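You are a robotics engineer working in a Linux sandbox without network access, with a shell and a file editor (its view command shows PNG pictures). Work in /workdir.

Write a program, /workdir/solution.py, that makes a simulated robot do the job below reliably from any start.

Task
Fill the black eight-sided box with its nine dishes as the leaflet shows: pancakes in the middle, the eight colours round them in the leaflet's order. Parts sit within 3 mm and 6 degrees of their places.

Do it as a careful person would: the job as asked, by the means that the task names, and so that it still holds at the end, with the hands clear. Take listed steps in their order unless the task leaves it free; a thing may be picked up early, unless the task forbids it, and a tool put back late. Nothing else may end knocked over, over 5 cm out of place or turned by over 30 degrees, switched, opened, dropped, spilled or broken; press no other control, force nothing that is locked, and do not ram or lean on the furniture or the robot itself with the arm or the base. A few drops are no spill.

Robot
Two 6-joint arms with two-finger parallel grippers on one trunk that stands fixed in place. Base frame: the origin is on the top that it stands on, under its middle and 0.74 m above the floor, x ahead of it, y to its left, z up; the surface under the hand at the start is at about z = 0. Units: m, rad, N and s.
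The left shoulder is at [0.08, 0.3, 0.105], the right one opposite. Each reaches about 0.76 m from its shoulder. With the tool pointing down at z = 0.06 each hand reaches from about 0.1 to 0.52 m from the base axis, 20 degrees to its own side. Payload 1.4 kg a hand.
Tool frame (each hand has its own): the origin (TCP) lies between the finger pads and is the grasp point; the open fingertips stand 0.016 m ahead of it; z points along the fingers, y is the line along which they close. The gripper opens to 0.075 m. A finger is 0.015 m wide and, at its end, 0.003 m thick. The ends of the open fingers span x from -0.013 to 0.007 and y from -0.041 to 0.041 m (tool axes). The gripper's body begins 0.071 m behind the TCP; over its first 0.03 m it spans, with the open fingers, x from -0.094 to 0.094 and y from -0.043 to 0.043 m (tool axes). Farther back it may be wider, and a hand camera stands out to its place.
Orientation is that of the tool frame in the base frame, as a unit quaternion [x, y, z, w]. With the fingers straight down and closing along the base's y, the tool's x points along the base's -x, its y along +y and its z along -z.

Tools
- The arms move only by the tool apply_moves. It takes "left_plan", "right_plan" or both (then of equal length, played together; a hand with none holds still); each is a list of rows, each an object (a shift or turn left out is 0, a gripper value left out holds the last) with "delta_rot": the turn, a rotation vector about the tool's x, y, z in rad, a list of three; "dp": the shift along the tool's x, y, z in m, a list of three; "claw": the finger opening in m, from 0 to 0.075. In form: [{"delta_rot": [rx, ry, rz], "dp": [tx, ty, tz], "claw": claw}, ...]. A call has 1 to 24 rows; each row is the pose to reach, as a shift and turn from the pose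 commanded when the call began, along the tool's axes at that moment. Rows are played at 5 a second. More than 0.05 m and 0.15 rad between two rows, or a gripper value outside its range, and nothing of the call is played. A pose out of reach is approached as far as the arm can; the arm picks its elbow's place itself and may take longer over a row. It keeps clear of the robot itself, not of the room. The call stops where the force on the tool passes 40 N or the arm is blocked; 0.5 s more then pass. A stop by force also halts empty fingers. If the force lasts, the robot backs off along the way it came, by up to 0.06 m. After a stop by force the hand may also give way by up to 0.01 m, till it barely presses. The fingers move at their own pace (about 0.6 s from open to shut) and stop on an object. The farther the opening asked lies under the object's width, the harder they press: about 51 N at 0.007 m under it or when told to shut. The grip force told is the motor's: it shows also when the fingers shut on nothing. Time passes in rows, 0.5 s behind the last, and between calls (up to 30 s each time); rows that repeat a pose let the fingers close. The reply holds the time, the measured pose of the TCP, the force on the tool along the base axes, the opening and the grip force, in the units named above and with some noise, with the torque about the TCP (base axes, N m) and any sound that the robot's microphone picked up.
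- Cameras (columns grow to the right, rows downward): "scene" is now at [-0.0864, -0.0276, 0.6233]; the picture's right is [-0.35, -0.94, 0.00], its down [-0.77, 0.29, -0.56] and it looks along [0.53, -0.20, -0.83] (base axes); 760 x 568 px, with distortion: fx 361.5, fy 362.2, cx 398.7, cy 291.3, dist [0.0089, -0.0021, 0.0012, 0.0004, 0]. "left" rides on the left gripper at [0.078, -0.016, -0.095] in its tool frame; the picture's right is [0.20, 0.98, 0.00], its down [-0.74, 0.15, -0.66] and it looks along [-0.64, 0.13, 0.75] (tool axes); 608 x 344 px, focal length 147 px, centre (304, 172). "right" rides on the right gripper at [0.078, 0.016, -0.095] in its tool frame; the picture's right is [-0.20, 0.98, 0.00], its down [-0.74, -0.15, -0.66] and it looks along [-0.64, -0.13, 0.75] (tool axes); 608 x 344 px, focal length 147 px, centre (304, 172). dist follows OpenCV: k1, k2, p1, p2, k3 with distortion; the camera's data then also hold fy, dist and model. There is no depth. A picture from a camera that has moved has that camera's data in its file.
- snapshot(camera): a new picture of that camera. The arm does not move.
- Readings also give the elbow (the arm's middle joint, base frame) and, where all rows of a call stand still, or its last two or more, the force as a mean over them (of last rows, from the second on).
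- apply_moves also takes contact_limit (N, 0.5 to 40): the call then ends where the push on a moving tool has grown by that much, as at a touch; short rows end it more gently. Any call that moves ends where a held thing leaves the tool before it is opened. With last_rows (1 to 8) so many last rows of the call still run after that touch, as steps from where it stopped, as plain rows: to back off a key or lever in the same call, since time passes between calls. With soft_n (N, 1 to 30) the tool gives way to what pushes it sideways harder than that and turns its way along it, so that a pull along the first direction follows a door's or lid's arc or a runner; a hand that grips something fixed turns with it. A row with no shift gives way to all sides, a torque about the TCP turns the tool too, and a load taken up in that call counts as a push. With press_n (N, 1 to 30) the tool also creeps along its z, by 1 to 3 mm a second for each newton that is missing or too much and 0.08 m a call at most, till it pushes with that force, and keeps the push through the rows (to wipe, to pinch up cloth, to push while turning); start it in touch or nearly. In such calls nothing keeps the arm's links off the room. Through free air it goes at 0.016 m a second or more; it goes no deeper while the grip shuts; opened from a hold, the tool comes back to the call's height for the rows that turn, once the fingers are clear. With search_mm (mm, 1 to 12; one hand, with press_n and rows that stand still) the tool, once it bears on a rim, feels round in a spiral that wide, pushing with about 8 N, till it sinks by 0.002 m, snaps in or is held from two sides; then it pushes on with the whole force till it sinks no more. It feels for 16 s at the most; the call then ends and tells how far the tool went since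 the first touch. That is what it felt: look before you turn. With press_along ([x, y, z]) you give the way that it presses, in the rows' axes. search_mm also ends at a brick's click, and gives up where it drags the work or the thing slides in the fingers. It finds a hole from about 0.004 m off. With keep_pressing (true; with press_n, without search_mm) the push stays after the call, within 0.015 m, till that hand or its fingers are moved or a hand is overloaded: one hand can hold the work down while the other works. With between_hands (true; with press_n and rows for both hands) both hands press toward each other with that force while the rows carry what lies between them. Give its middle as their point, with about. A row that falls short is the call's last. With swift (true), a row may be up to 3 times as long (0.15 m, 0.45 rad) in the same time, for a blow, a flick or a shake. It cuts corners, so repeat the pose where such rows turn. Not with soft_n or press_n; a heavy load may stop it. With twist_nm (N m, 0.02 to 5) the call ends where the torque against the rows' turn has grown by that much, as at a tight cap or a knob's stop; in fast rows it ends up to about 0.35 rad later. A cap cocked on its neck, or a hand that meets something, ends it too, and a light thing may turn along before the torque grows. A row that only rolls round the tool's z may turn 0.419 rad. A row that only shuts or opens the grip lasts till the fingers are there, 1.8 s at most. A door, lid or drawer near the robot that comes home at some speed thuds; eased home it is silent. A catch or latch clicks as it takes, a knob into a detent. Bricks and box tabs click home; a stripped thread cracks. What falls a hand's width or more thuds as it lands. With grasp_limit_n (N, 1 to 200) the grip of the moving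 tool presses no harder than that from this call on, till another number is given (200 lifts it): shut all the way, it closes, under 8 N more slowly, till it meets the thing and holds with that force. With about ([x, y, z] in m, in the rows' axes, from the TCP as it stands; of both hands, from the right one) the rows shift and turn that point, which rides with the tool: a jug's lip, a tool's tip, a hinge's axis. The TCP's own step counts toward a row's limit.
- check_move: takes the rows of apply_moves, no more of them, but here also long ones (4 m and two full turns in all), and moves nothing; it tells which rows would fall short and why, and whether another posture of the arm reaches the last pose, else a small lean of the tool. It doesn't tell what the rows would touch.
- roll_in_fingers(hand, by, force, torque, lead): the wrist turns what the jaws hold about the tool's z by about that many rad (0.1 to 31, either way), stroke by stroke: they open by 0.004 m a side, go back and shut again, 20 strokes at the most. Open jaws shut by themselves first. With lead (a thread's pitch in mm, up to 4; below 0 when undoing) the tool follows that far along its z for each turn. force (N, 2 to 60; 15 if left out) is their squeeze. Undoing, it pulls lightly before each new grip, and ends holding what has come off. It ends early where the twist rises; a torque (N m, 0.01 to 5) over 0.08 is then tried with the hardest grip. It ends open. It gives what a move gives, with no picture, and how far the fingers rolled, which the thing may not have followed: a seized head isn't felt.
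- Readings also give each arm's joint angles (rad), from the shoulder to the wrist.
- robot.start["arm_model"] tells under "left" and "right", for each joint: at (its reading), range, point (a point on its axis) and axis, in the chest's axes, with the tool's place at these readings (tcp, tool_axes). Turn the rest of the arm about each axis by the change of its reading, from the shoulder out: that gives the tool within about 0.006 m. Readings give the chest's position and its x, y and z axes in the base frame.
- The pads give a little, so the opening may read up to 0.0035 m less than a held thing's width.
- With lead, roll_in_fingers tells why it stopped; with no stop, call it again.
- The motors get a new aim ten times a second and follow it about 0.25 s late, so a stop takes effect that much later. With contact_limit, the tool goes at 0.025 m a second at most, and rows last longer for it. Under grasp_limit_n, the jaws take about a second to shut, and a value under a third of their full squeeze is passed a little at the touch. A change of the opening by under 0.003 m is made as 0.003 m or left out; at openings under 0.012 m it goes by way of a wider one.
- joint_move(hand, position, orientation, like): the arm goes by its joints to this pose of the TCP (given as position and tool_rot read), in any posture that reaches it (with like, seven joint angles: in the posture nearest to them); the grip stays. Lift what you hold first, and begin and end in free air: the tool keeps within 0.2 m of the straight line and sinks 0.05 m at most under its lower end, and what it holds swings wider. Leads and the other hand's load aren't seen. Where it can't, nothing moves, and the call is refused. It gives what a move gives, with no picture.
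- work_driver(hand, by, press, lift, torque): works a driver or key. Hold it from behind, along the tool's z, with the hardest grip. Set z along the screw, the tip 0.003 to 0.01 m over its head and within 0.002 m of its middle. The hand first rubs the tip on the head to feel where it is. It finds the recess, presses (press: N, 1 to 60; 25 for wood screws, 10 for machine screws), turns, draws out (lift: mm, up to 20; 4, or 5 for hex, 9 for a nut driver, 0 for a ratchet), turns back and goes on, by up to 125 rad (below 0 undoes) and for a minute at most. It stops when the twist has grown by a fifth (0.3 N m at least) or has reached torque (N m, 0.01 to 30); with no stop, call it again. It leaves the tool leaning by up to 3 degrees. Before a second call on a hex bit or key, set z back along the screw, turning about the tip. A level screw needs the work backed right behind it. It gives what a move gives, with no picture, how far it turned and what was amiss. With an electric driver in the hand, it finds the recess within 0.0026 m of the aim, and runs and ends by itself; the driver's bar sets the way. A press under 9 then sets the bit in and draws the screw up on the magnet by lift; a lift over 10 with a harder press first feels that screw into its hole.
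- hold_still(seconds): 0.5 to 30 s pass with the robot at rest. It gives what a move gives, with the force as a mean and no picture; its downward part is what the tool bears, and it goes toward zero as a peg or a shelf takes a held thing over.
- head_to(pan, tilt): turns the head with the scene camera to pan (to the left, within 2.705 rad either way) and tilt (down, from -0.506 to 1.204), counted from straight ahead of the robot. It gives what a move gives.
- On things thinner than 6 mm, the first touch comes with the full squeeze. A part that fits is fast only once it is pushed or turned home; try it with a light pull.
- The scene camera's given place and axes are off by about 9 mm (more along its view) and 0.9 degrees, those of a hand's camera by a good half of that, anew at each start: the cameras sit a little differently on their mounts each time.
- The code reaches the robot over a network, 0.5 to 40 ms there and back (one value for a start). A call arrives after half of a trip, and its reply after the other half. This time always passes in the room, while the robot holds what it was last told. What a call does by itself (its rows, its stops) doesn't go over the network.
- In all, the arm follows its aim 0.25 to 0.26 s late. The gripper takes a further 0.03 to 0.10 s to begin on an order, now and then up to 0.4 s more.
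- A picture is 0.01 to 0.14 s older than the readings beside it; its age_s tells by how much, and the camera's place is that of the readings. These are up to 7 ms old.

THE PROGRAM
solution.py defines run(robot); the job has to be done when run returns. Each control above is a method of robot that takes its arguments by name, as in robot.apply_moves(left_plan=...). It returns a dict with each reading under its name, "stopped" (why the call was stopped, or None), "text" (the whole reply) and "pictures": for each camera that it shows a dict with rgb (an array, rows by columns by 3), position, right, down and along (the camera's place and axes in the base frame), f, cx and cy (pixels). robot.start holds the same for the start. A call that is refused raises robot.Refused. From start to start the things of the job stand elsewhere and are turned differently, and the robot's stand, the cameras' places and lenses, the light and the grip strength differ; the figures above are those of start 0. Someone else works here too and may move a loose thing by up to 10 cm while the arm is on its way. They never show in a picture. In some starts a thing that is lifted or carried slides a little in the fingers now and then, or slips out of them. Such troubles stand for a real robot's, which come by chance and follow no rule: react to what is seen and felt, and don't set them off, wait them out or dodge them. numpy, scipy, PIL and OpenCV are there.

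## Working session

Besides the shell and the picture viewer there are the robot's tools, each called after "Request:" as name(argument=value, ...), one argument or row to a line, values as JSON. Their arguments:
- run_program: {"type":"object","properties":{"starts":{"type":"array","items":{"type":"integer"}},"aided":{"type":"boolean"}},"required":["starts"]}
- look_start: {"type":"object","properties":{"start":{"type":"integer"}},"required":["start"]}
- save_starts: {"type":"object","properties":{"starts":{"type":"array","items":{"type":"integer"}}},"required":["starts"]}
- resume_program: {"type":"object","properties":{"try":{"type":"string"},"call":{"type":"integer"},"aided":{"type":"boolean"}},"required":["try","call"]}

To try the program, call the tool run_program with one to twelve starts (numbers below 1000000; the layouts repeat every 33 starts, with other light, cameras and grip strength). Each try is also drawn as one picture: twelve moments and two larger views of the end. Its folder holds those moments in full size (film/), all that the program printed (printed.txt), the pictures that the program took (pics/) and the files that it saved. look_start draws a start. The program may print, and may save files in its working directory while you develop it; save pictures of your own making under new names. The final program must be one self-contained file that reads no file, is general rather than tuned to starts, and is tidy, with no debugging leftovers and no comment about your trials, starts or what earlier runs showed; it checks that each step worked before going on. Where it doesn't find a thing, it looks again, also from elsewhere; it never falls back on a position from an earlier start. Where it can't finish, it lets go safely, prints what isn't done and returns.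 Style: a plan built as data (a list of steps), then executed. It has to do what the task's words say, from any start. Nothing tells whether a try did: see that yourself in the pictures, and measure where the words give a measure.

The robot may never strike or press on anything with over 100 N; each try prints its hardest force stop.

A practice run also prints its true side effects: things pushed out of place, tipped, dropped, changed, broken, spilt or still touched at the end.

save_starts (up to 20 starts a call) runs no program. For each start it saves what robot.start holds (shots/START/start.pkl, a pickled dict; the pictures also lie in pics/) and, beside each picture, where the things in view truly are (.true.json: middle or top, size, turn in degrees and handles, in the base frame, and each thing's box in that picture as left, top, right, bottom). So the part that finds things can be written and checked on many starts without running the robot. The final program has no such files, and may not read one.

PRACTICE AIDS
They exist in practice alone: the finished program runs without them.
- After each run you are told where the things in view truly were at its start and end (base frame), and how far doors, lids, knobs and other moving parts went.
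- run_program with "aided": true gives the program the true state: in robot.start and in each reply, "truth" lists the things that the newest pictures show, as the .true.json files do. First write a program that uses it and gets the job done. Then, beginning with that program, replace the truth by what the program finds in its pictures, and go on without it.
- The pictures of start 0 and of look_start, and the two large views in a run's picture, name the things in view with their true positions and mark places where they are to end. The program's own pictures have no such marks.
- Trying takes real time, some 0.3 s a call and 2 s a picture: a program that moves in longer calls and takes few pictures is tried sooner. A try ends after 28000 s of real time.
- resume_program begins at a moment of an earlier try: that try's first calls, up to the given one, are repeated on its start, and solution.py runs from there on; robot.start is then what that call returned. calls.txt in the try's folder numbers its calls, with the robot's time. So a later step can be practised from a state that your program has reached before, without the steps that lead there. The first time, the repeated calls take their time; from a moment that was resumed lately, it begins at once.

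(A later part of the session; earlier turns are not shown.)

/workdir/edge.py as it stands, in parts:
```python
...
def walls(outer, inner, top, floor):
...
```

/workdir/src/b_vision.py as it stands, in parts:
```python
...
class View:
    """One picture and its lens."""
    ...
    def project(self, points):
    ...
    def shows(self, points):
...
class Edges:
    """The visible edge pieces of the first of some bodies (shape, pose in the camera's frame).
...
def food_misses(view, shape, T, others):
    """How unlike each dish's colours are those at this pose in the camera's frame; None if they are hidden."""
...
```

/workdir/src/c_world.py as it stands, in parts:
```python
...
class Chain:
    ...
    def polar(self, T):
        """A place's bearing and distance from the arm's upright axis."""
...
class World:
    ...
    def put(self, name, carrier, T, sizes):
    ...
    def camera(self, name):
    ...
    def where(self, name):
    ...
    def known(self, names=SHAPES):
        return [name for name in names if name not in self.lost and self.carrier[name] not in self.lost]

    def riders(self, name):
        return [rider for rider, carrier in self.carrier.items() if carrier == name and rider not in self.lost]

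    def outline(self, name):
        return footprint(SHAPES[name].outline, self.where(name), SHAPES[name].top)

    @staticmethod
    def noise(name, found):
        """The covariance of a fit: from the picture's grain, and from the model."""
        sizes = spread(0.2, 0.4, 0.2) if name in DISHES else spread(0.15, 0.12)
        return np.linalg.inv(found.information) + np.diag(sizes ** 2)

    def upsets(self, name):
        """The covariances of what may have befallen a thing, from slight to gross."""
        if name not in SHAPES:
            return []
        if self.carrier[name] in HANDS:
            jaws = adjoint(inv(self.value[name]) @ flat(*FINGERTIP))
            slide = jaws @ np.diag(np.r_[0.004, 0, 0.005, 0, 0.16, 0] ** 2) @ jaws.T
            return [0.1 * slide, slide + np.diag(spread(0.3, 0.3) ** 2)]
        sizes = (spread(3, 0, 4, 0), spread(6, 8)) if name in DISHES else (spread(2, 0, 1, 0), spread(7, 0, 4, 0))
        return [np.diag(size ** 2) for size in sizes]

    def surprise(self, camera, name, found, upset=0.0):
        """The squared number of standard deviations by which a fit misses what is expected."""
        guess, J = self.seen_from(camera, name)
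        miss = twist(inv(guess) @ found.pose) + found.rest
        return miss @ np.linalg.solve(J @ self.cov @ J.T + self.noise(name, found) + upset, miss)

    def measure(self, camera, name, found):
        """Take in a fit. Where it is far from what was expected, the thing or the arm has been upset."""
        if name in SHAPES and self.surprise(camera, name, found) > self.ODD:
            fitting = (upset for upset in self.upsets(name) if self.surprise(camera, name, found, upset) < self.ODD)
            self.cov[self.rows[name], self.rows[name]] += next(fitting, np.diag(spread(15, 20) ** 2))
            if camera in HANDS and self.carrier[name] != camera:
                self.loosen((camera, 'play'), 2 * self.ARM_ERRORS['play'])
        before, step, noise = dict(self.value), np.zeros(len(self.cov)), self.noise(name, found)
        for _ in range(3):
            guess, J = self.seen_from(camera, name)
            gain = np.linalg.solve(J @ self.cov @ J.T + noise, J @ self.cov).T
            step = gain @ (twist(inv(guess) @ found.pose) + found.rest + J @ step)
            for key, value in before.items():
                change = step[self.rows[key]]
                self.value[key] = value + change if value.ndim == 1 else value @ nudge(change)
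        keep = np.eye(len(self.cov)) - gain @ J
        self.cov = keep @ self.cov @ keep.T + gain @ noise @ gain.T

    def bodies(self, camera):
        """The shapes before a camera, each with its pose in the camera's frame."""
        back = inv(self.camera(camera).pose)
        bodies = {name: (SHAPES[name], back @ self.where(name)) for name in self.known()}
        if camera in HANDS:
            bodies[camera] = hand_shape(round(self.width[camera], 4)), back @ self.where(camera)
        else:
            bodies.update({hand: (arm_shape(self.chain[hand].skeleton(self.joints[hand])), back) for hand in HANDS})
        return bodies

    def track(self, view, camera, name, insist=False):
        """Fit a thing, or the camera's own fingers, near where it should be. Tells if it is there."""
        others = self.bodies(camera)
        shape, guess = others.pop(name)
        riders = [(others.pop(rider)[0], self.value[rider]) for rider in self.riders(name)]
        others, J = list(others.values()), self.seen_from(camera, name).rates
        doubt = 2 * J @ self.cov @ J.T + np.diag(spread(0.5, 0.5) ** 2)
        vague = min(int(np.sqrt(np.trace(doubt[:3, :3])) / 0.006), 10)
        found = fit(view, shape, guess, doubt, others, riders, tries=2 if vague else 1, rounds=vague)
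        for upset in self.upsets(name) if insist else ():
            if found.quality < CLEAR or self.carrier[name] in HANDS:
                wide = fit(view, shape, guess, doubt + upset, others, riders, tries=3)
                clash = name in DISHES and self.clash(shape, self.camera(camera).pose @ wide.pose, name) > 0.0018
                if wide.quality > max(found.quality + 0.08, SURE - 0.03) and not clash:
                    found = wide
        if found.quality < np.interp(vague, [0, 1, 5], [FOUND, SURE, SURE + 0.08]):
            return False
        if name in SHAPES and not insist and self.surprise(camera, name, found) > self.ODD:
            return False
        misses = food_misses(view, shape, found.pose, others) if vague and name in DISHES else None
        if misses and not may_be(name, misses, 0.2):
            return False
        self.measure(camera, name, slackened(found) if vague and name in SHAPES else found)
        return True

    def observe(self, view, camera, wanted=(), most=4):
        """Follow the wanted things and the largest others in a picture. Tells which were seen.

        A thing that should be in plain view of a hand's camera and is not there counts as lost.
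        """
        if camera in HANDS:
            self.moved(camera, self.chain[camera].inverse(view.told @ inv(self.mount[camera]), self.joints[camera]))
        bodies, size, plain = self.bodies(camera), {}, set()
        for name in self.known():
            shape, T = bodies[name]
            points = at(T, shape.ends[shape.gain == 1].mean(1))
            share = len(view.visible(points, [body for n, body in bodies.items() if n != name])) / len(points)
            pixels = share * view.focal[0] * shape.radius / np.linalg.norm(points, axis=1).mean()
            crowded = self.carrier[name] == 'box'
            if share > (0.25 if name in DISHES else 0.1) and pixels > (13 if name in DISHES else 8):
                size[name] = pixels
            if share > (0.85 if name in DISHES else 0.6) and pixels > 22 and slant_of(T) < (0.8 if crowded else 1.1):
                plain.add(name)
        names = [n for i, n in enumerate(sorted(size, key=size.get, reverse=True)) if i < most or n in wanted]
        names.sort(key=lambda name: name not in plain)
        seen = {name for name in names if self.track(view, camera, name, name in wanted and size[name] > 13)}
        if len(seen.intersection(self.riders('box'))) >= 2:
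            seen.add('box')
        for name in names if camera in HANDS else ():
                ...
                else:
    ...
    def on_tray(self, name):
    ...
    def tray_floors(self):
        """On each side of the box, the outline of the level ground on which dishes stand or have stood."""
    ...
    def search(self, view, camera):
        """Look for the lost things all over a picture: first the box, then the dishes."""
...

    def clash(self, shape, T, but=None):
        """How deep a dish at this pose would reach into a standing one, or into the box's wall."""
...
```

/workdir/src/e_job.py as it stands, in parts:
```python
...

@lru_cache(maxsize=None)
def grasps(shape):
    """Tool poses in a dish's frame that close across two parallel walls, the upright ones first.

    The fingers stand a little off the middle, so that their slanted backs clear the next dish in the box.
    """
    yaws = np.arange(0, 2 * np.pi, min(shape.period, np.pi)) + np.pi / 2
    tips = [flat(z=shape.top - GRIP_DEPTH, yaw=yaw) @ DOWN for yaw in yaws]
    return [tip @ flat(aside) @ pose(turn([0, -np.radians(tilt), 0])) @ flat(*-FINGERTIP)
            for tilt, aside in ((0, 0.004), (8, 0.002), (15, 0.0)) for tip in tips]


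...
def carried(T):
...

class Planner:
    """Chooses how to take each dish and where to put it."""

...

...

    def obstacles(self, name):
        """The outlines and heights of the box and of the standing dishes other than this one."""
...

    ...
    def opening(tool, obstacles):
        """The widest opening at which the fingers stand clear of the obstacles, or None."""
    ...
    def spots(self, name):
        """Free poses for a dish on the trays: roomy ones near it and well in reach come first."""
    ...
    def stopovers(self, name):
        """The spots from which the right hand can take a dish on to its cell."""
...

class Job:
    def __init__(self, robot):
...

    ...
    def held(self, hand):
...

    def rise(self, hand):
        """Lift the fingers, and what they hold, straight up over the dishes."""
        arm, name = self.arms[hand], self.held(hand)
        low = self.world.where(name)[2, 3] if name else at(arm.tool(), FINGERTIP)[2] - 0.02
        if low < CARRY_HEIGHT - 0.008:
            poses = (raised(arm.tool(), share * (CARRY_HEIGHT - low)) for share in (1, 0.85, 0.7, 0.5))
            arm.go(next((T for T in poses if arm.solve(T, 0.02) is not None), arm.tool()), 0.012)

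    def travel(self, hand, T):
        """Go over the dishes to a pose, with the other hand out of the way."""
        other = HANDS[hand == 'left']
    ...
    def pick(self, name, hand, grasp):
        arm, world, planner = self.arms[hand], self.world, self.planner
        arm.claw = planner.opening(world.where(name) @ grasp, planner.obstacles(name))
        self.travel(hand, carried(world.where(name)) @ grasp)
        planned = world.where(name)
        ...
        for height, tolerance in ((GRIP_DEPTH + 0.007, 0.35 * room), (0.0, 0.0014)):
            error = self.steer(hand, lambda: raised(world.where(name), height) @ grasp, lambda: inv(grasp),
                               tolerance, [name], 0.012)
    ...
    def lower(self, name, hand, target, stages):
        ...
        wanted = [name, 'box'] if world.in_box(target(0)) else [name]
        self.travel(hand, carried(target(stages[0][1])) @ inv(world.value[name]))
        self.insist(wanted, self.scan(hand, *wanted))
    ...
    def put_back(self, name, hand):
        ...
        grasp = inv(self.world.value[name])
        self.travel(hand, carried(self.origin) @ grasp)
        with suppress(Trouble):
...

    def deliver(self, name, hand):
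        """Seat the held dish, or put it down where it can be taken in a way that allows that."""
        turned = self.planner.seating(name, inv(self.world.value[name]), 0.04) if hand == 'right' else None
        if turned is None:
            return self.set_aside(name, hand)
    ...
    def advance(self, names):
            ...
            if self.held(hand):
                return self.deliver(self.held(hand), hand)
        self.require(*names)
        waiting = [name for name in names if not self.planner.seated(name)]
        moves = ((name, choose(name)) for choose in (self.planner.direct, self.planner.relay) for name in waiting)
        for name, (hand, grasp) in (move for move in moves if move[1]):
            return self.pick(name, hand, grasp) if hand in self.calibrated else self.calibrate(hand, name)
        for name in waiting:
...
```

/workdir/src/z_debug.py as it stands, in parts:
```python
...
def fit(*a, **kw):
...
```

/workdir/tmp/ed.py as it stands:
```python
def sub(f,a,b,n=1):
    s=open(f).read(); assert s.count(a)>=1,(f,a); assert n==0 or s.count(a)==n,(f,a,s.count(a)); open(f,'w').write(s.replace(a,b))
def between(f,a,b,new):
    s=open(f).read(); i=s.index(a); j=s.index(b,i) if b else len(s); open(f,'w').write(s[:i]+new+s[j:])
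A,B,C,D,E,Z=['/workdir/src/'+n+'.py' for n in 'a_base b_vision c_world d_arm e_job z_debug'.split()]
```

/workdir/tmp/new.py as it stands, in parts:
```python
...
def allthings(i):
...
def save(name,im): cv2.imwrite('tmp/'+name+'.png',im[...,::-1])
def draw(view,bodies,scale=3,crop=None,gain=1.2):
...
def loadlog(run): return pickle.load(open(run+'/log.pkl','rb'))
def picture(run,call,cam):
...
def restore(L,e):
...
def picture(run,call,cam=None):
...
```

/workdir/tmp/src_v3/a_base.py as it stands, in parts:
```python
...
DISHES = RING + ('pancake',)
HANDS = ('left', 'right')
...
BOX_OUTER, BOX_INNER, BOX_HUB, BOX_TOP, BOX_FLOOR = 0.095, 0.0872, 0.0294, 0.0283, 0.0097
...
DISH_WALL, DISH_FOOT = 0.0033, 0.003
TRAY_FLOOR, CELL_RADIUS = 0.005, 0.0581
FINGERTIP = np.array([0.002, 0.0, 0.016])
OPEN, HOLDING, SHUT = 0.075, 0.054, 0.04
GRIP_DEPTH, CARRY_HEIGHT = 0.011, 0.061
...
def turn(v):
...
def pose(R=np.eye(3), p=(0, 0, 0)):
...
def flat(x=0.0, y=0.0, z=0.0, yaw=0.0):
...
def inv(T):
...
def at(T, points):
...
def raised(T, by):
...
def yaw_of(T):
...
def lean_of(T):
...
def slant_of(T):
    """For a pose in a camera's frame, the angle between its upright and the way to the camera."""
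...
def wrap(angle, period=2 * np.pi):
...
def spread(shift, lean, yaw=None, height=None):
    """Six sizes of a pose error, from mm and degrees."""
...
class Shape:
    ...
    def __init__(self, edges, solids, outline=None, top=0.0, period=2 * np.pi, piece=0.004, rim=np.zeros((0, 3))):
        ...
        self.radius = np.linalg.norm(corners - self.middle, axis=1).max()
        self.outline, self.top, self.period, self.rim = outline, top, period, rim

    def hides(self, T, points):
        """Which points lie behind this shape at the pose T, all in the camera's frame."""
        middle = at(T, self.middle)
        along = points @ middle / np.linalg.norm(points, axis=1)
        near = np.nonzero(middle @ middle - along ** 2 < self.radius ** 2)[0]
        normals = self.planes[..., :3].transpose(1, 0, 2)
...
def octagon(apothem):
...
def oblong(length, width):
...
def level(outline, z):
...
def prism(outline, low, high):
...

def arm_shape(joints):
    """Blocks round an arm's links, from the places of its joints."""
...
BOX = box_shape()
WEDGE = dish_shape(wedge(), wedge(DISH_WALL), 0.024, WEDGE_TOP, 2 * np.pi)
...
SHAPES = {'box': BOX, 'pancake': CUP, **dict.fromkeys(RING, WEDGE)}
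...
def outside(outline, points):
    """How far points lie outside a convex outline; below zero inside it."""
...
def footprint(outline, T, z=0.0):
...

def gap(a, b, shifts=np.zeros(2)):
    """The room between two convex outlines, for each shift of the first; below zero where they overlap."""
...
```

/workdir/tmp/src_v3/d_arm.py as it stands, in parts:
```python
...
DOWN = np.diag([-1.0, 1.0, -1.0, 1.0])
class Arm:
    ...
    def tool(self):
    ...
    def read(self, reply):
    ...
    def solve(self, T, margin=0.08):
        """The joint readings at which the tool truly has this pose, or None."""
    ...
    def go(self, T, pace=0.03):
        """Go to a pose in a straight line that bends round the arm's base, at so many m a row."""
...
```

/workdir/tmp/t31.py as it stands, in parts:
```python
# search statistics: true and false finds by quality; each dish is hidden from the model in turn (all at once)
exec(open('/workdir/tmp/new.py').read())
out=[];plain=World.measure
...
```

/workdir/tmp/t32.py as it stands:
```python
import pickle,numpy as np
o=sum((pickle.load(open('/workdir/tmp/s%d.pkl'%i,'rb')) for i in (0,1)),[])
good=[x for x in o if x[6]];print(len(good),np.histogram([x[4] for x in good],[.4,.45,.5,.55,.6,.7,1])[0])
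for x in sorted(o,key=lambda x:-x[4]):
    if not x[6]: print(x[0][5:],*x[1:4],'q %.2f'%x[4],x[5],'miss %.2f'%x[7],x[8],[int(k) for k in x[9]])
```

```bash
cd /workdir && export OMP_NUM_THREADS=1 && cat > tmp/t48.py <<'EOF'
exec(open('/workdir/tmp/new.py').read())
ims=[]
for arg in sys.argv[1:]:
    run,c,n=arg.split(':');run='runs/'+run.replace('_','_start');c=int(c);L=loadlog(run);e=next(e for e in L if e[0]=='state' and e[1]==c)
    w=restore(L,e);v=View(picture(run,c));w.observe(v,e[2],e[3]);true={k:w.where(k) for k in w.known()}
    for k in DISHES:
        if w.carrier.get(k) not in HANDS: w.lost.add(k);w.value.pop(k,None)
    w.search(v,e[2]);n=next(k for k in DISHES if n in k);print(arg,w.known())
    B=w.bodies(e[2]);shape,T=B.pop(n,(WEDGE,inv(w.camera(e[2]).pose)@true[n]))
    if n in true: print('  true q',fit(v,shape,inv(w.camera(e[2]).pose)@true[n],np.diag(spread(1,1)**2),list(B.values())).quality,'slant',slant_of(T))
    im=draw(v,[(shape,T)],3,gain=1.0);u=v.project(at(T,shape.middle))*3;x,y=np.clip(u-200,0,[1824-400,1032-400]).astype(int);ims.append(im[y:y+400,x:x+400])
while len(ims)%4: ims.append(ims[0]*0)
save('a',np.vstack([np.hstack(ims[k:k+4]) for k in range(0,len(ims),4)]))
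EOF
python3 tmp/t48.py 009_7:225:carrot 009_12:195:cabbage 009_12:228:yolk 009_16:52:pepper 009_14:238:yolk 009_4:94:cabbage 009_9:555:radish 009_14:53:carrot
```

```text
009_7:225:carrot ['box', 'carrot', 'cucumber', 'radish']
  true q 0.0 slant 0.8611120929800287
009_12:195:cabbage ['box', 'beef', 'red cabbage', 'red pepper']
  true q 0.9349324638666923 slant 0.23993889067804156
009_12:228:yolk ['box', 'cucumber', 'egg yolk', 'radish', 'black mushroom']
  true q 0.8250273683971039 slant 0.6321079187870753
009_16:52:pepper ['box', 'carrot', 'red cabbage', 'red pepper']
  true q 0.7890819506121793 slant 0.2858073762701208
009_14:238:yolk ['box', 'cucumber', 'egg yolk', 'radish']
  true q 0.8471818899512532 slant 0.5195707199693335
009_4:94:cabbage ['box', 'carrot', 'beef', 'red cabbage', 'red pepper']
  true q 0.8617510741402005 slant 0.21690261294496713
009_9:555:radish ['box', 'pancake', 'cucumber', 'beef', 'egg yolk', 'red cabbage', 'radish']
  true q 0.6417722828459459 slant 0.3730530426278171
009_14:53:carrot ['box', 'carrot', 'red cabbage']
  true q 0.7820777255036668 slant 1.035300419298797
```

View /workdir/tmp/a.png

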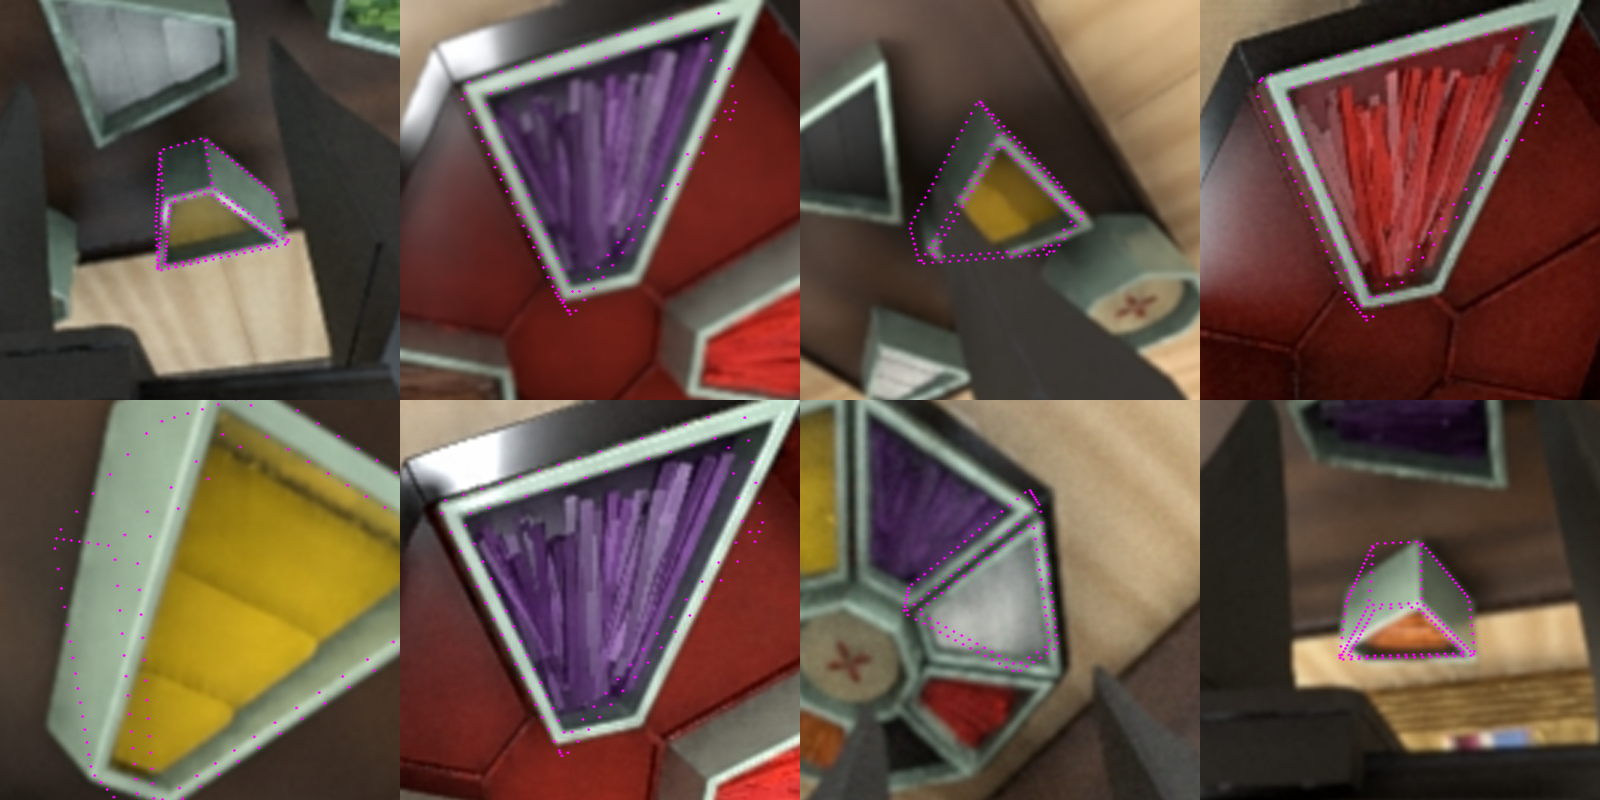

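```bash
cd /workdir && export OMP_NUM_THREADS=1 && cat > tmp/e8.py <<'EOF'
exec(open('/workdir/tmp/ed.py').read())
between(C,"        for shape, found in sorted(fits, key=lambda pair","                name = min(self.lost",'''        claimed = []
        for shape, found in sorted(fits, key=lambda pair: -pair[1].quality):
            T = self.camera(camera).pose @ found.pose
            bettered = any(np.linalg.norm(T[:2, 3] - place) < 0.02 for place in claimed)
            if found.quality < SURE or bettered or self.clash(shape, T) > 0.0028:
                continue
            claimed.append(T[:2, 3])
            whole = view.shows(at(found.pose, shape.rim)).all() and slant_of(found.pose) < 1.0
            misses = food_misses(view, shape, found.pose, self.bodies(camera).values())
            if whole and misses and self.lost and found.length > 0.75 * Edges(view, [(shape, found.pose)]).length:
''')
EOF
python3 tmp/e8.py; (python3 tmp/t31.py 0 runs/009_start4 runs/009_start9 runs/009_start12 & python3 tmp/t31.py 1 runs/009_start7 runs/009_start14 runs/009_start16; wait); python3 tmp/t32.py | head -12; python3 - <<'EOF'
import pickle,glob,numpy as np,os
os.chdir('/workdir')
np.set_printoptions(precision=3,suppress=True,linewidth=200)
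# real slips: when, relative to the grip and the lift
for r in sorted(glob.glob('runs/0*/log.pkl')):
    if r[5:8]<'007': continue
    try: L=pickle.load(open(r,'rb'))
    except Exception as e: continue
    C=[e for e in L if e[0]=='call']
    for i,e in enumerate(C):
        if e[4].get('stopped') and 'left the tool' in e[4]['stopped']:
            h='right' if 'right hand' in e[4]['stopped'] else 'left'
            j=max(k for k in range(i) if C[k][4].get(h+'_width',0)>0.06)+1
            print(r[5:-8],e[1],e[4]['stopped'][:22],'dt %.1f'%(e[4]['t']-C[j][4]['t']),'moved',np.subtract(e[4][h+'_position'],C[j][4][h+'_position']),'w',e[4][h+'_width'],e[4].get('sound'),[k for k in e[4] if 'sound' in k or 'heard' in k])
EOF
```

```text
392 [  0   6  12  24  70 280]
009_start7 225 right carrot q 0.77 False miss 0.22 table [314, 101]
009_start9 555 right radish q 0.60 True miss 0.01 box [239, -122]
009_start9 501 right radish q 0.59 True miss 0.03 box [239, -124]
009_start9 501 right red pepper q 0.58 True miss 0.11 box [292, -104]
009_start4 319 right radish q 0.57 True miss 0.07 box [194, -162]
009_start9 537 right cucumber q 0.55 True miss 0.03 box [334, -216]
009_start9 65 right radish q 0.51 False miss 0.07 table [457, -347]
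009_start9 15 right radish q 0.50 False miss 0.10 table [462, -337]
009_start9 139 right radish q 0.50 False miss 0.06 table [470, -208]
009_start7 55 right beef q 0.48 False miss 0.21 table [419, -368]
009_start14 254 right red pepper q 0.48 True miss 0.01 box [288, -151]Traceback (most recent call last):
  File "<stdin>", line 14, in <module>
KeyError: 't'
```

```bash
cd /workdir && cat > tmp/slips.py <<'EOF'
import pickle,glob,numpy as np,os,sys
os.chdir('/workdir')
np.set_printoptions(precision=3,suppress=True,linewidth=200)
for r in sorted(glob.glob('runs/0*/log.pkl')):
    if r[5:8]<sys.argv[1]: continue
    try: L=pickle.load(open(r,'rb'))
    except Exception as e: continue
    C=[e for e in L if e[0]=='call' and 't' in e[4]]
    for i,e in enumerate(C):
        if e[4].get('stopped') and 'left the tool' in e[4]['stopped']:
            h='right' if 'right hand' in e[4]['stopped'] else 'left'
            j=max(k for k in range(i) if C[k][4].get(h+'_width',0)>0.06)+1
            print(r[5:-8],e[1],e[4]['stopped'][:22],'dt %.1f'%(e[4]['t']-C[j][4]['t']),'moved',np.subtract(e[4][h+'_position'],C[j][4][h+'_position']),'w',e[4][h+'_width'],{k:e[4][k] for k in e[4] if not k.startswith(('left','right','chest','head','stopped','t'))})
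EOF
python3 tmp/slips.py 007
```

```text
008_start21 319 stopped in row 9 (righ dt 2.6 moved [ 0.001 -0.001  0.044] w 0.04 {}
008_start21 530 stopped in row 7 (left dt 2.4 moved [0.    0.    0.034] w 0.04 {}
009_start14 314 stopped in row 8 (righ dt 1.8 moved [ 0.001 -0.001  0.041] w 0.04 {}
009_start5 309 stopped in row 12 (rig dt 6.5 moved [ 0.045 -0.113  0.056] w 0.04 {}
009_start9 30 stopped in row 7 (righ dt 2.4 moved [-0.    -0.001  0.039] w 0.0398 {}
010_start58 225 stopped in row 8 (righ dt 2.6 moved [0.    0.001 0.035] w 0.04 {}
```

```bash
cd /workdir && cat > tmp/moved.py <<'EOF'
exec(open('/workdir/tmp/new.py').read())
for r in sorted(glob.glob('runs/0*/log.pkl')):
    if r[5:8]<sys.argv[1]: continue
    L=pickle.load(open(r,'rb'));last={};held=set();i=int(r.split('start')[1].split('/')[0])%33;d=allthings(i)
    calls={e[1]:e for e in L if e[0]=='call'}
    for e in L:
        if e[0]!='seen' or len(e)<7: continue
        for n,T in e[3].items():
            if n not in SHAPES: continue
            if e[6][n] in HANDS: held.add(n)
            if n in last and n not in held and n in e[5] and np.linalg.norm(T[:2,3]-last[n][1][:2,3])>0.03:
                tray=min(('tray of five dishes','tray of four dishes'),key=lambda k:np.linalg.norm(T[:2,3]-d[k]['centre'][:2]));t=d[tray]
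                loc=(inv(flat(*t['centre'][:2],0,np.radians(t['yaw'])))@T)[:2,3]
                print(r[5:-8],last[n][0],e[1],n,'by',(T[:3,3]-last[n][1][:3,3])*1e3,'%.0f mm, turned %.0f'%(np.linalg.norm(T[:2,3]-last[n][1][:2,3])*1e3,np.degrees(wrap(yaw_of(T)-yaw_of(last[n][1])))),'on tray',loc*1e3,np.array(t['size'][:2])*500,'picks before',len(held))
            if n in e[5]: last[n]=(e[1],T)
EOF
python3 tmp/moved.py 008
```

```text
009_start10 17 23 red pepper by [-25.7   16.45   0.24] 31 mm, turned -3 on tray [37.06 16.49] [105. 140.] picks before 0
009_start9 18 24 red pepper by [-55.29  25.03   0.49] 61 mm, turned -2 on tray [ 21.17 -13.74] [105. 140.] picks before 0
010_start52 57 63 red cabbage by [41.84  7.78  0.27] 43 mm, turned -6 on tray [-59.94 -59.75] [105. 140.] picks before 1
010_start53 16 20 carrot by [ 15.08 -87.59   0.41] 89 mm, turned 7 on tray [41.76 66.75] [105. 140.] picks before 0
010_start55 87 93 carrot by [-91.84   5.7    0.63] 92 mm, turned -0 on tray [-56.6  -41.69] [105. 140.] picks before 2
```

```bash
cd /workdir && cat tmp/t22.py; python3 - <<'EOF'
exec(open('/workdir/tmp/new.py').read())
# room left round the moved dishes
for r,c,n in (('009_start10',23,'red pepper'),('009_start9',24,'red pepper'),('010_start52',63,'red cabbage'),('010_start53',20,'carrot'),('010_start55',93,'carrot')):
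    L=loadlog('runs/'+r);e=next(e for e in L if e[0]=='seen' and e[1]==c);P=e[3]
    print(r,sorted(round(1e3*gap(footprint(WEDGE.outline,P[n]),footprint(SHAPES[k].outline,P[k]))) for k in P if k in DISHES and k!=n)[:2])
g=[]
for i in range(33):
    d=allthings(i);O={n:footprint(SHAPES[n].outline,flat(*d[n]['centre'][:2],0,np.radians(d[n]['yaw']+90))) for n in DISHES if n in d}
    g.append(round(1e3*min(gap(O[a],O[b]) for a in O for b in O if a<b)))
print(sorted(g))
EOF
```

```text
# planning on all layouts with true poses
exec(open('/workdir/tmp/new.py').read())
TN={'eight-sided lacquer box': 'box', 'tray of five dishes': 'left tray', 'tray of four dishes': 'right tray'}
class R: pass
M=[]
for i in range(33):
    r=R();r.start=pickle.load(open(f'shots/{i}/start.pkl','rb'));j=Job(r);w=j.world;P=j.planner;th=allthings(i)
    for n,t in sorted(th.items(),key=lambda x:x[0] not in TN):
        n=TN.get(n,n)
        if n in SHAPES:
            y=np.radians(t['yaw']+90); y=wrap(y,np.pi/4) if n=='box' else y
            w.put(n,'table',flat(*t['centre'][:2],TRAY_FLOOR if n in DISHES else 0,y),spread(1,1))
    for n in w.known(DISHES):
        tr=min((t for k,t in th.items() if k.startswith('tray')),key=lambda t:abs(t['centre'][1]-w.where(n)[1,3]))
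        M.append(-outside(footprint(oblong(.266,.196),flat(*tr['centre'][:2],0,np.radians(tr['yaw']+90))),w.outline(n)).max())
    out=[];t0=time.time()
    for step,names in PLAN:
        if step!='fill': continue
        for _ in range(20):
            waiting=[n for n in w.known(names) if not P.seated(n)]
            if not waiting: break
            mv=next(((n,m) for ch in (P.direct,P.relay) for n in waiting for m in [ch(n)] if m),None)
            if mv is None: out.append('FAIL '+str(waiting));break
            n,(h,g)=mv
            w.vacated.append(w.outline(n))
            w.put(n,h,inv(w.where(h))@w.where(n),spread(1,1))
            T=P.seating(n,g,0.04) if h=='right' else None
            T=P.cell(n)@T if T is not None else P.spot_for(n,h,g)
            w.stand(n,T,spread(1,1));out.append(n[-3:]+('' if w.carrier[n]=='box' else '*'+h[0])+('%.0f'%np.degrees(lean_of(g@DOWN)) if lean_of(g@DOWN)>.01 else ''))
    print(i,sorted(w.lost),' '.join(out),'%.0fs'%(time.time()-t0))
print(np.percentile(M,[0,1,5,25,50])*1e3)
009_start10 [18, 34]
009_start9 [12, 25]
010_start52 [16, 54]
010_start53 [24, 103]
010_start55 [25, 159]
[13, 16, 17, 22, 23, 23, 23, 24, 24, 25, 25, 25, 26, 27, 27, 27, 28, 28, 28, 28, 28, 28, 28, 28, 28, 28, 28, 29, 29, 29, 29, 29, 29]
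```

```bash
cd /workdir && export OMP_NUM_THREADS=1 && python3 - <<'EOF'
s=open('tmp/t22.py').read()
s=s.replace("for i in range(33):","rng=np.random.default_rng(int(sys.argv[1]));tot=0\nfor i in list(range(33))*2:")
s=s.replace("    out=[];t0=time.time()","""    while True:
        n=rng.choice(w.known(DISHES));T=w.where(n);a=rng.uniform(0,7);d=rng.uniform(.03,.1);T2=flat(d*np.cos(a),d*np.sin(a))@T@flat(yaw=rng.uniform(-.2,.2));o=footprint(SHAPES[n].outline,T2)
        tr=min((t for k,t in th.items() if k.startswith('tray')),key=lambda t:abs(t['centre'][1]-T[1,3]))
        if outside(footprint(oblong(.266,.196),flat(*tr['centre'][:2],0,np.radians(tr['yaw']+90))),o).max()<0 and all(gap(o,w.outline(k))>.008 for k in w.known(DISHES) if k!=n): break
    w.put(n,'table',T2,spread(1,1));moved=(str(n),T2[:2,3]*1e3,round(np.degrees(yaw_of(T2))))
    out=[];t0=time.time()""")
s=s.replace("    print(i,sorted(w.lost)","    tot+=len(out)\n    if any('FAIL' in x for x in out) or len(out)>15: print(i,moved,sorted(w.lost)").replace("print(np.percentile(M,[0,1,5,25,50])*1e3)","print(tot/66)")
open('tmp/t50.py','w').write(s)
EOF
(python3 tmp/t50.py 0 > tmp/o0.txt & python3 tmp/t50.py 1 > tmp/o1.txt; wait); cat tmp/o0.txt tmp/o1.txt | cut -c1-260
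```

```text
10 ('pancake', array([387.71,  27.67]), 2) [] per age eef rot oom olk*l olk ber*r ber FAIL ['radish'] ake15 FAIL ['radish'] 1s
28 ('egg yolk', array([392.11, 129.58]), 89) [] age eef rot per*r per oom15 ish*r8 ish ber*r ber FAIL ['egg yolk'] ake*l8 ake FAIL ['egg yolk'] 2s
12.469696969696969
11 ('egg yolk', array([351.85,  93.15]), 84) [] per age eef rot oom ish*r ish ber*r ber FAIL ['egg yolk'] ake8 FAIL ['egg yolk'] 1s
10 ('egg yolk', array([357.59,  98.69]), 86) [] per age eef rot oom ish*r8 ish ber*r ber FAIL ['egg yolk'] ake*l8 ake FAIL ['egg yolk'] 1s
14 ('egg yolk', array([361.77,  26.1 ]), 114) [] per8 age rot eef*r eef oom8 ish*r ish ber*r ber FAIL ['egg yolk'] ake8 FAIL ['egg yolk'] 1s
16 ('pancake', array([305.  ,  23.41]), -51) [] per age eef rot oom ish*l ish ber*r ber FAIL ['egg yolk'] ake FAIL ['egg yolk'] 1s
12.530303030303031
```

```bash
cd /workdir && export OMP_NUM_THREADS=1 && python3 - <<'EOF'
s=open('tmp/t50.py').read()
s=s.replace("            if mv is None: out.append(","""            if mv is None and len(names)<9:
                n=waiting[0];here=w.where(n);ob=P.obstacles(n);print('   ',n,here[:2,3]*1e3,np.degrees(yaw_of(here)).round(),'stopovers',len(list(P.stopovers(n))),'spots',len(list(P.spots(n))))
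                for h in HANDS: print('      ',h,[(int(all(j.arms[h].solve(T@g) is not None for T in (here,carried(here)))),P.opening(here@g,ob)) for g in grasps(SHAPES[n])])
            if mv is None: out.append(""")
open('tmp/t51.py','w').write(s)
EOF
(python3 tmp/t51.py 0 > tmp/o0.txt & python3 tmp/t51.py 1 > tmp/o1.txt; wait); cat tmp/o0.txt tmp/o1.txt | cut -c1-160
```

```text
    radish [319.  15.] -5.0 stopovers 546 spots 1250
       left [(0, None), (1, None), (0, None), (1, None), (0, None), (1, None)]
       right [(0, None), (0, None), (1, None), (0, None), (1, None), (0, None)]
10 ('pancake', array([387.71,  27.67]), 2) [] per age eef rot oom olk*l olk ber*r ber FAIL ['radish'] ake15 FAIL ['radish'] 3s
    egg yolk [392.11 129.58] 89.0 stopovers 1031 spots 1348
       left [(0, None), (1, None), (0, None), (1, None), (0, None), (1, None)]
       right [(0, None), (0, None), (0, None), (0, None), (0, None), (0, None)]
28 ('egg yolk', array([392.11, 129.58]), 89) [] age eef rot per*r per oom15 ish*r8 ish ber*r ber FAIL ['egg yolk'] ake*l8 ake FAIL ['egg yolk'] 5s
12.469696969696969
    egg yolk [351.85  93.15] 84.0 stopovers 1635 spots 1795
       left [(0, 0.064), (1, None), (0, 0.064), (1, None), (0, 0.064), (1, None)]
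       right [(0, 0.064), (0, None), (0, 0.064), (0, None), (0, 0.064), (0, None)]
11 ('egg yolk', array([351.85,  93.15]), 84) [] per age eef rot oom ish*r ish ber*r ber FAIL ['egg yolk'] ake8 FAIL ['egg yolk'] 5s
    egg yolk [357.59  98.69] 86.0 stopovers 1005 spots 1295
       left [(0, 0.075), (1, None), (0, 0.075), (1, None), (0, 0.075), (1, None)]
       right [(0, 0.075), (0, None), (0, 0.075), (0, None), (0, 0.075), (0, None)]
10 ('egg yolk', array([357.59,  98.69]), 86) [] per age eef rot oom ish*r8 ish ber*r ber FAIL ['egg yolk'] ake*l8 ake FAIL ['egg yolk'] 4s
    egg yolk [361.77  26.1 ] 114.0 stopovers 810 spots 1551
       left [(1, None), (1, None), (1, None), (1, None), (0, None), (1, None)]
       right [(0, None), (0, None), (0, None), (1, None), (0, None), (1, None)]
14 ('egg yolk', array([361.77,  26.1 ]), 114) [] per8 age rot eef*r eef oom8 ish*r ish ber*r ber FAIL ['egg yolk'] ake8 FAIL ['egg yolk'] 4s
    egg yolk [255.  70.] 94.0 stopovers 1289 spots 1328
       left [(0, 0.075), (1, None), (0, 0.075), (1, None), (0, 0.075), (1, None)]
       right [(0, 0.075), (0, None), (0, 0.075), (1, None), (0, 0.075), (1, None)]
16 ('pancake', array([305.  ,  23.41]), -51) [] per age eef rot oom ish*l ish ber*r ber FAIL ['egg yolk'] ake FAIL ['egg yolk'] 4s
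12.530303030303031
```

```bash
cd /workdir && python3 - <<'EOF'
exec(open('/workdir/tmp/new.py').read())
L=loadlog('runs/009_start5')
S=[e for e in L if e[0]=='seen' and e[1]>309 and 'cucumber' in e[4]]
print(len(S),S[0][1],S[0][4]['cucumber']);print([(e[1],e[2]) for e in S][:14])
print(S[0][4]['left tray'])
EOF
python3 tmp/show.py 009_5:312 009_5:313 2>&1 | tail -3
```

```text
219 312 {'name': 'cucumber dish', 'centre': [0.199, -0.078, 0.027], 'size': [0.068, 0.055, 0.033], 'yaw': -125.0, 'tilt': 63, 'foot_top_z': [-0.019, 0.073]}
[(312, 'right'), (313, 'scene'), (316, 'right'), (317, 'scene'), (319, 'right'), (320, 'scene'), (322, 'right'), (323, 'scene'), (325, 'right'), (326, 'scene'), (328, 'right'), (329, 'scene'), (331, 'right'), (332, 'scene')]
{'name': 'tray of five dishes', 'centre': [0.261, 0.044, 0.007], 'size': [0.21, 0.28, 0.013], 'yaw': -90.0, 'tilt': 0, 'foot_top_z': [0.0, 0.013]}
312 () {'red cabbage', 'red pepper', 'radish', 'black mushroom'} blur 0.83
313 () {'box', 'egg yolk', 'beef'} blur 0.70
```

```bash
cd /workdir && export OMP_NUM_THREADS=1 && rm -rf tmp/src_v4 && cp -r src tmp/src_v4 && python3 tmp/t22.py > tmp/plan_before.txt; cat > tmp/e9.py <<'EOF'
exec(open('/workdir/tmp/ed.py').read())
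# ---- base
sub(A,'''        self.outline, self.top, self.period, self.rim = outline, top, period, rim
''','''        self.outline, self.top, self.period, self.rim = outline, top, period, rim
        self.skin = np.vstack([self.ends[:, 0], self.middle])

    def bottom(self, T):
        """The height of the lowest corner at this pose."""
        return at(T, prism(self.outline, 0, self.top))[:, 2].min()
''')
sub(A,'''def arm_shape(joints):''','''@lru_cache(maxsize=None)
def hand_skin(width):
    """Points on the backs of both fingers and under the gripper's body, in the tool's frame."""
    rise, share = np.mgrid[0:0.08:0.003, 0:1:10j].reshape(2, -1)
    thick = 0.003 + np.maximum(0.18 * rise, 0.42 * rise - 0.0065)
    finger = np.c_[0.0075 - share * (0.011 + rise), width / 2 + thick, FINGERTIP[2] - rise]
    body = level(np.mgrid[-0.094:0.094:20j, -0.07:0.07:15j].reshape(2, -1).T, -0.071)
    return np.vstack([finger, finger * [1, -1, 1], body])


def arm_shape(joints):''')
sub(A,'''def gap(a, b, shifts''','''def intrusion(points, bodies, room=0.0):
    """How deep points reach into dishes or the box's wall (shape, pose), each made wider by this room."""
    depths = [0.0]
    for shape, T in bodies:
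        local = at(inv(T), points)
        local = local[(local[:, 2] < shape.top) & (np.hypot(*local[:, :2].T) < shape.radius + 0.01)]
        inside = [room - outside(shape.outline, local[:, :2]), shape.top - local[:, 2], local[:, 2] + 0.01]
        if shape is BOX:
            inside.append(room + outside(octagon(BOX_INNER), local[:, :2]))
        depths.append(np.min(inside, axis=0).max(initial=0))
    return max(depths)


def gap(a, b, shifts''')
sub(A,"TRAY_FLOOR, CELL_RADIUS = 0.005, 0.0581","TRAY_FLOOR, TRAY_RIM, CELL_RADIUS = 0.005, 0.013, 0.0581")
# ---- world
between(C,"    def clash(self, shape, T, but=None):",None,'''    def standing(self, but=None):
        """The shapes and poses of the box and of the dishes that are not held."""
        return [(SHAPES[n], self.where(n)) for n in self.known() if n != but and self.carrier[n] not in HANDS]

    def clash(self, shape, T, but=None):
        """How deep a dish at this pose would reach into a standing one, or into the box's wall."""
        return intrusion(at(T, shape.skin), self.standing(but))


''')
# ---- planner
between(E,"@lru_cache(maxsize=None)\ndef grasps","class Planner",'''# How far the tool leans against a dish, in degrees: in the usual grasps, and in those for one that lies awry.
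TILTS = ((0, 8, 15), (-15, 25), (-25, 40), (-40, 55), (-55, 70), (-70,))
MOST_LEAN = np.radians(32)


@lru_cache(maxsize=None)
def grasps(shape, tilts=TILTS[0]):
    """Tool poses in a dish's frame that close across two parallel walls.

    Upright fingers stand a little off the middle, so that their slanted backs clear the next dish in the box.
    """
    yaws = np.arange(0, 2 * np.pi, min(shape.period, np.pi)) + np.pi / 2
    tips = [flat(z=shape.top - GRIP_DEPTH, yaw=yaw) @ DOWN for yaw in yaws]
    return [tip @ flat(np.interp(tilt, [0, 15], [0.004, 0])) @ pose(turn([0, -np.radians(tilt), 0])) @ flat(*-FINGERTIP)
            for tilt in tilts for tip in tips]


def carried(shape, T):
    """The pose above this one in which a dish passes over the others."""
    return raised(T, max(CARRY_HEIGHT - shape.bottom(T), 0.02))


def backed(tool, by):
    return tool @ flat(z=-by)


def righted(shape, spot, grasp):
    """A dish's pose on a spot, as upright as this grasp allows. From there it settles by itself."""
    up = -(spot @ grasp)[:3, 2]
    excess = max(np.arccos(min(up[2], 1)) - np.radians(25), 0)
    T = pose(turn(excess * np.cross(up, [0, 0, 1]) / (np.hypot(*up[:2]) + 1e-9)) @ spot[:3, :3], spot[:3, 3])
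    return raised(T, spot[2, 3] - shape.bottom(T))


''')
between(E,"    def obstacles(self, name):","class Job:",'''    @staticmethod
    def opening(tool, obstacles):
        """The widest opening at which the hand stands clear of the obstacles and the trays' rims, or None."""
        for claw, room in ((OPEN, 0.004), (0.069, 0.003), (0.064, 0.001)):
            skin = at(tool, hand_skin(claw))
            if skin[:, 2].min() > TRAY_RIM and intrusion(skin, obstacles, room) == 0:
                return claw
        return None

    def feasible(self, name, hand, T, grasp, obstacles, margin=0.08):
        """Whether a hand can take or leave a dish at this pose with this grasp."""
        tools = carried(SHAPES[name], T) @ grasp, T @ grasp
        return (lean_of(T @ grasp @ DOWN) < MOST_LEAN
                and all(self.arms[hand].solve(tool, margin) is not None for tool in tools)
                and self.opening(T @ grasp, obstacles) is not None)

    def strain(self, hand, tool):
        """Orders grasps by their lean, and then by the wrist's roll."""
        roll = wrap(self.arms[hand].chain.polar(tool)[0] - yaw_of(tool @ DOWN))
        return 30 * lean_of(tool @ DOWN) + abs(roll)

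    def seating(self, name, grasp, margin=0.08):
        """The turn about the upright with which the right hand can seat a dish held so, or None."""
        cell, obstacles = self.cell(name), self.world.standing(name)
        if lean_of(grasp @ DOWN) > 0.38 or self.world.clash(SHAPES[name], cell, name) > 0.004:
            return None
        turns = [flat(yaw=yaw) for yaw in np.arange(0, 2 * np.pi - 0.01, SHAPES[name].period)]
        turns.sort(key=lambda T: self.strain('right', cell @ T @ grasp))
        return next((T for T in turns if self.feasible(name, 'right', cell @ T, grasp, obstacles, margin)), None)

    def spots(self, name):
        """Free poses for a dish on the trays: roomy ones near it and well in reach come first."""
        shape, here, found = SHAPES[name], self.world.where(name), []
        outlines = [footprint(other.outline, T) for other, T in self.world.standing(name)]
        for floor in self.world.tray_floors():
            grid = np.mgrid[-0.12:0.12:0.006, -0.12:0.12:0.006].reshape(2, -1).T + floor.mean(0)
            grid = grid[outside(floor, grid) < -0.02]
            stretch = np.linalg.norm(grid - self.arms['right'].chain.points[0, :2], axis=1)
            effort = np.linalg.norm(grid - here[:2, 3], axis=1) + 3 * np.maximum(np.abs(stretch - 0.27) - 0.1, 0)
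            for yaw in np.arange(0, shape.period, np.pi / 12):
                own = footprint(shape.outline, flat(yaw=yaw))
                inside = -outside(floor, grid[:, None] + own).max(1, initial=-1)
                room = np.min([inside + 0.011] + [gap(own, outline, grid) for outline in outlines], axis=0)
                cost = effort - 20 * np.minimum(room, 0.02)
                free = (inside > 0.002) & (room > 0.005) & (stretch < 0.46)
                found += [(cost[i], *grid[i], yaw) for i in np.nonzero(free)[0]]
        found.sort()
        return (flat(x, y, TRAY_FLOOR, yaw) for _, x, y, yaw in found[:300] + found[300::11])

    def stopovers(self, name):
        """The spots from which the right hand can take a dish on to its cell."""
        obstacles = self.world.standing(name)
        onward = [grasp for grasp in grasps(SHAPES[name]) if self.seating(name, grasp) is not None]
        for spot in self.spots(name) if onward else ():
            easy = (grasp for grasp in onward if self.strain('right', spot @ grasp) < 1.8)
            if any(self.feasible(name, 'right', spot, grasp, obstacles) for grasp in easy):
                yield spot

    def takes(self, name, hand, tilts=TILTS[0]):
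        """The grasps with which a hand can take a dish where it is, the easiest first."""
        obstacles, here = self.world.standing(name), self.world.where(name)
        found = [grasp for grasp in grasps(SHAPES[name], tilts) if self.feasible(name, hand, here, grasp, obstacles)]
        return sorted(found, key=lambda grasp: self.strain(hand, here @ grasp))

    def direct(self, name):
        """The hands and grasps that take a dish straight to its cell."""
        return ((name, 'right', grasp) for grasp in self.takes(name, 'right') if self.seating(name, grasp) is not None)

    def relay(self, name, tilts=TILTS[0]):
        """The hands and grasps that take a dish to a stopover."""
        obstacles = self.world.standing(name)
        for hand in reversed(HANDS):
            takes = self.takes(name, hand, tilts)
            for spot, grasp in ((spot, grasp) for spot in (self.stopovers(name) if takes else ()) for grasp in takes):
                if self.feasible(name, hand, righted(SHAPES[name], spot, grasp), grasp, obstacles):
                    yield name, hand, grasp

    def next_take(self, waiting):
        """The dish to take next, with a hand and a grasp, or None.

        One that has gone astray comes first. Where none can be taken, a close neighbour is moved aside.
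        """
        world = self.world
        waiting = [name for name in waiting if not world.on_tray(name)] or waiting
        neighbours = [other for other in world.known(DISHES) if world.on_tray(other) and any(
            name != other and gap(world.outline(name), world.outline(other)) < 0.016 for name in waiting)]
        ways = itertools.chain(map(self.direct, waiting), map(self.relay, waiting + neighbours),
                               (self.relay(name, tilts) for tilts in TILTS[1:] for name in waiting))
        return next(itertools.chain.from_iterable(ways), None)

    def spot_for(self, name, hand, grasp):
        """Where to put down a dish that is held so: at a stopover if there is one."""
        obstacles = self.world.standing(name)
        poses = (righted(SHAPES[name], spot, grasp) for spot in itertools.chain(self.stopovers(name), self.spots(name)))
        return next((T for T in poses if self.feasible(name, hand, T, grasp, obstacles, 0.05)), None)


''')
# ---- job
between(E,"    def rise(self, hand):","    def travel",'''    def rise(self, hand):
        """Lift what the hand holds straight up over the dishes, or draw the empty fingers back as high."""
        arm, name = self.arms[hand], self.held(hand)
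        low = SHAPES[name].bottom(self.world.where(name)) if name else at(arm.tool(), FINGERTIP)[2] - 0.02
        if low < CARRY_HEIGHT - 0.008:
            way = raised if name else backed
            poses = (way(arm.tool(), share * (CARRY_HEIGHT - low)) for share in (1, 0.85, 0.7, 0.5))
            arm.go(next((T for T in poses if arm.solve(T, 0.02) is not None), arm.tool()), 0.012)

''')
sub(E,"planner.obstacles(name)","world.standing(name)",0)
sub(E,"self.travel(hand, carried(world.where(name)) @ grasp)","self.travel(hand, carried(SHAPES[name], world.where(name)) @ grasp)")
sub(E,"lambda: raised(world.where(name), height) @ grasp, lambda","lambda: backed(world.where(name) @ grasp, height), lambda")
sub(E,"carried(target(stages[0][1]))","carried(SHAPES[name], target(stages[0][1]))")
sub(E,"carried(self.origin)","carried(SHAPES[name], self.origin)")
sub(E,'''    def deliver(self, name, hand):
        """Seat the held dish, or put it down where it can be taken in a way that allows that."""
        turned = self.planner.seating(name, inv(self.world.value[name]), 0.04) if hand == 'right' else None
''','''    def deliver(self, name, hand, due):
        """Seat the held dish if it is due, or put it down where it can be taken in a way that allows that."""
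        turned = self.planner.seating(name, inv(self.world.value[name]), 0.04) if due and hand == 'right' else None
''')
sub(E,"return self.deliver(self.held(hand), hand)","return self.deliver(self.held(hand), hand, self.held(hand) in names)")
between(E,"        moves = ((name, choose(name))","            return self.pick(name, hand, grasp) if",'''        take = self.planner.next_take(waiting)
        if take:
            name, hand, grasp = take
''')
for f in ('t22','t50'):
    f='/workdir/tmp/%s.py'%f
    between(f,"            mv=next(","            if mv is None","            mv=P.next_take(waiting)\n")
    sub(f,"n,(h,g)=mv","n,h,g=mv");sub(f,"if h=='right' else None","if h=='right' and n in names else None")
EOF
python3 tmp/e9.py && python3 tmp/t22.py > tmp/plan_after.txt; diff <(sed 's/ [0-9]*s$//' tmp/plan_before.txt) <(sed 's/ [0-9]*s$//' tmp/plan_after.txt); (python3 tmp/t50.py 0 > tmp/o0.txt & python3 tmp/t50.py 1 > tmp/o1.txt; wait); cat tmp/o0.txt tmp/o1.txt | cut -c1-260
```

```text
14c14
< 13 [] per eef rot age*r age ish*l ish olk*l olk ber*r ber oom*l oom ake15
---
> 13 [] per eef rot age*r age olk*l olk ber*r ber oom*l oom ish*l ish ake15
12.484848484848484
12.545454545454545
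```

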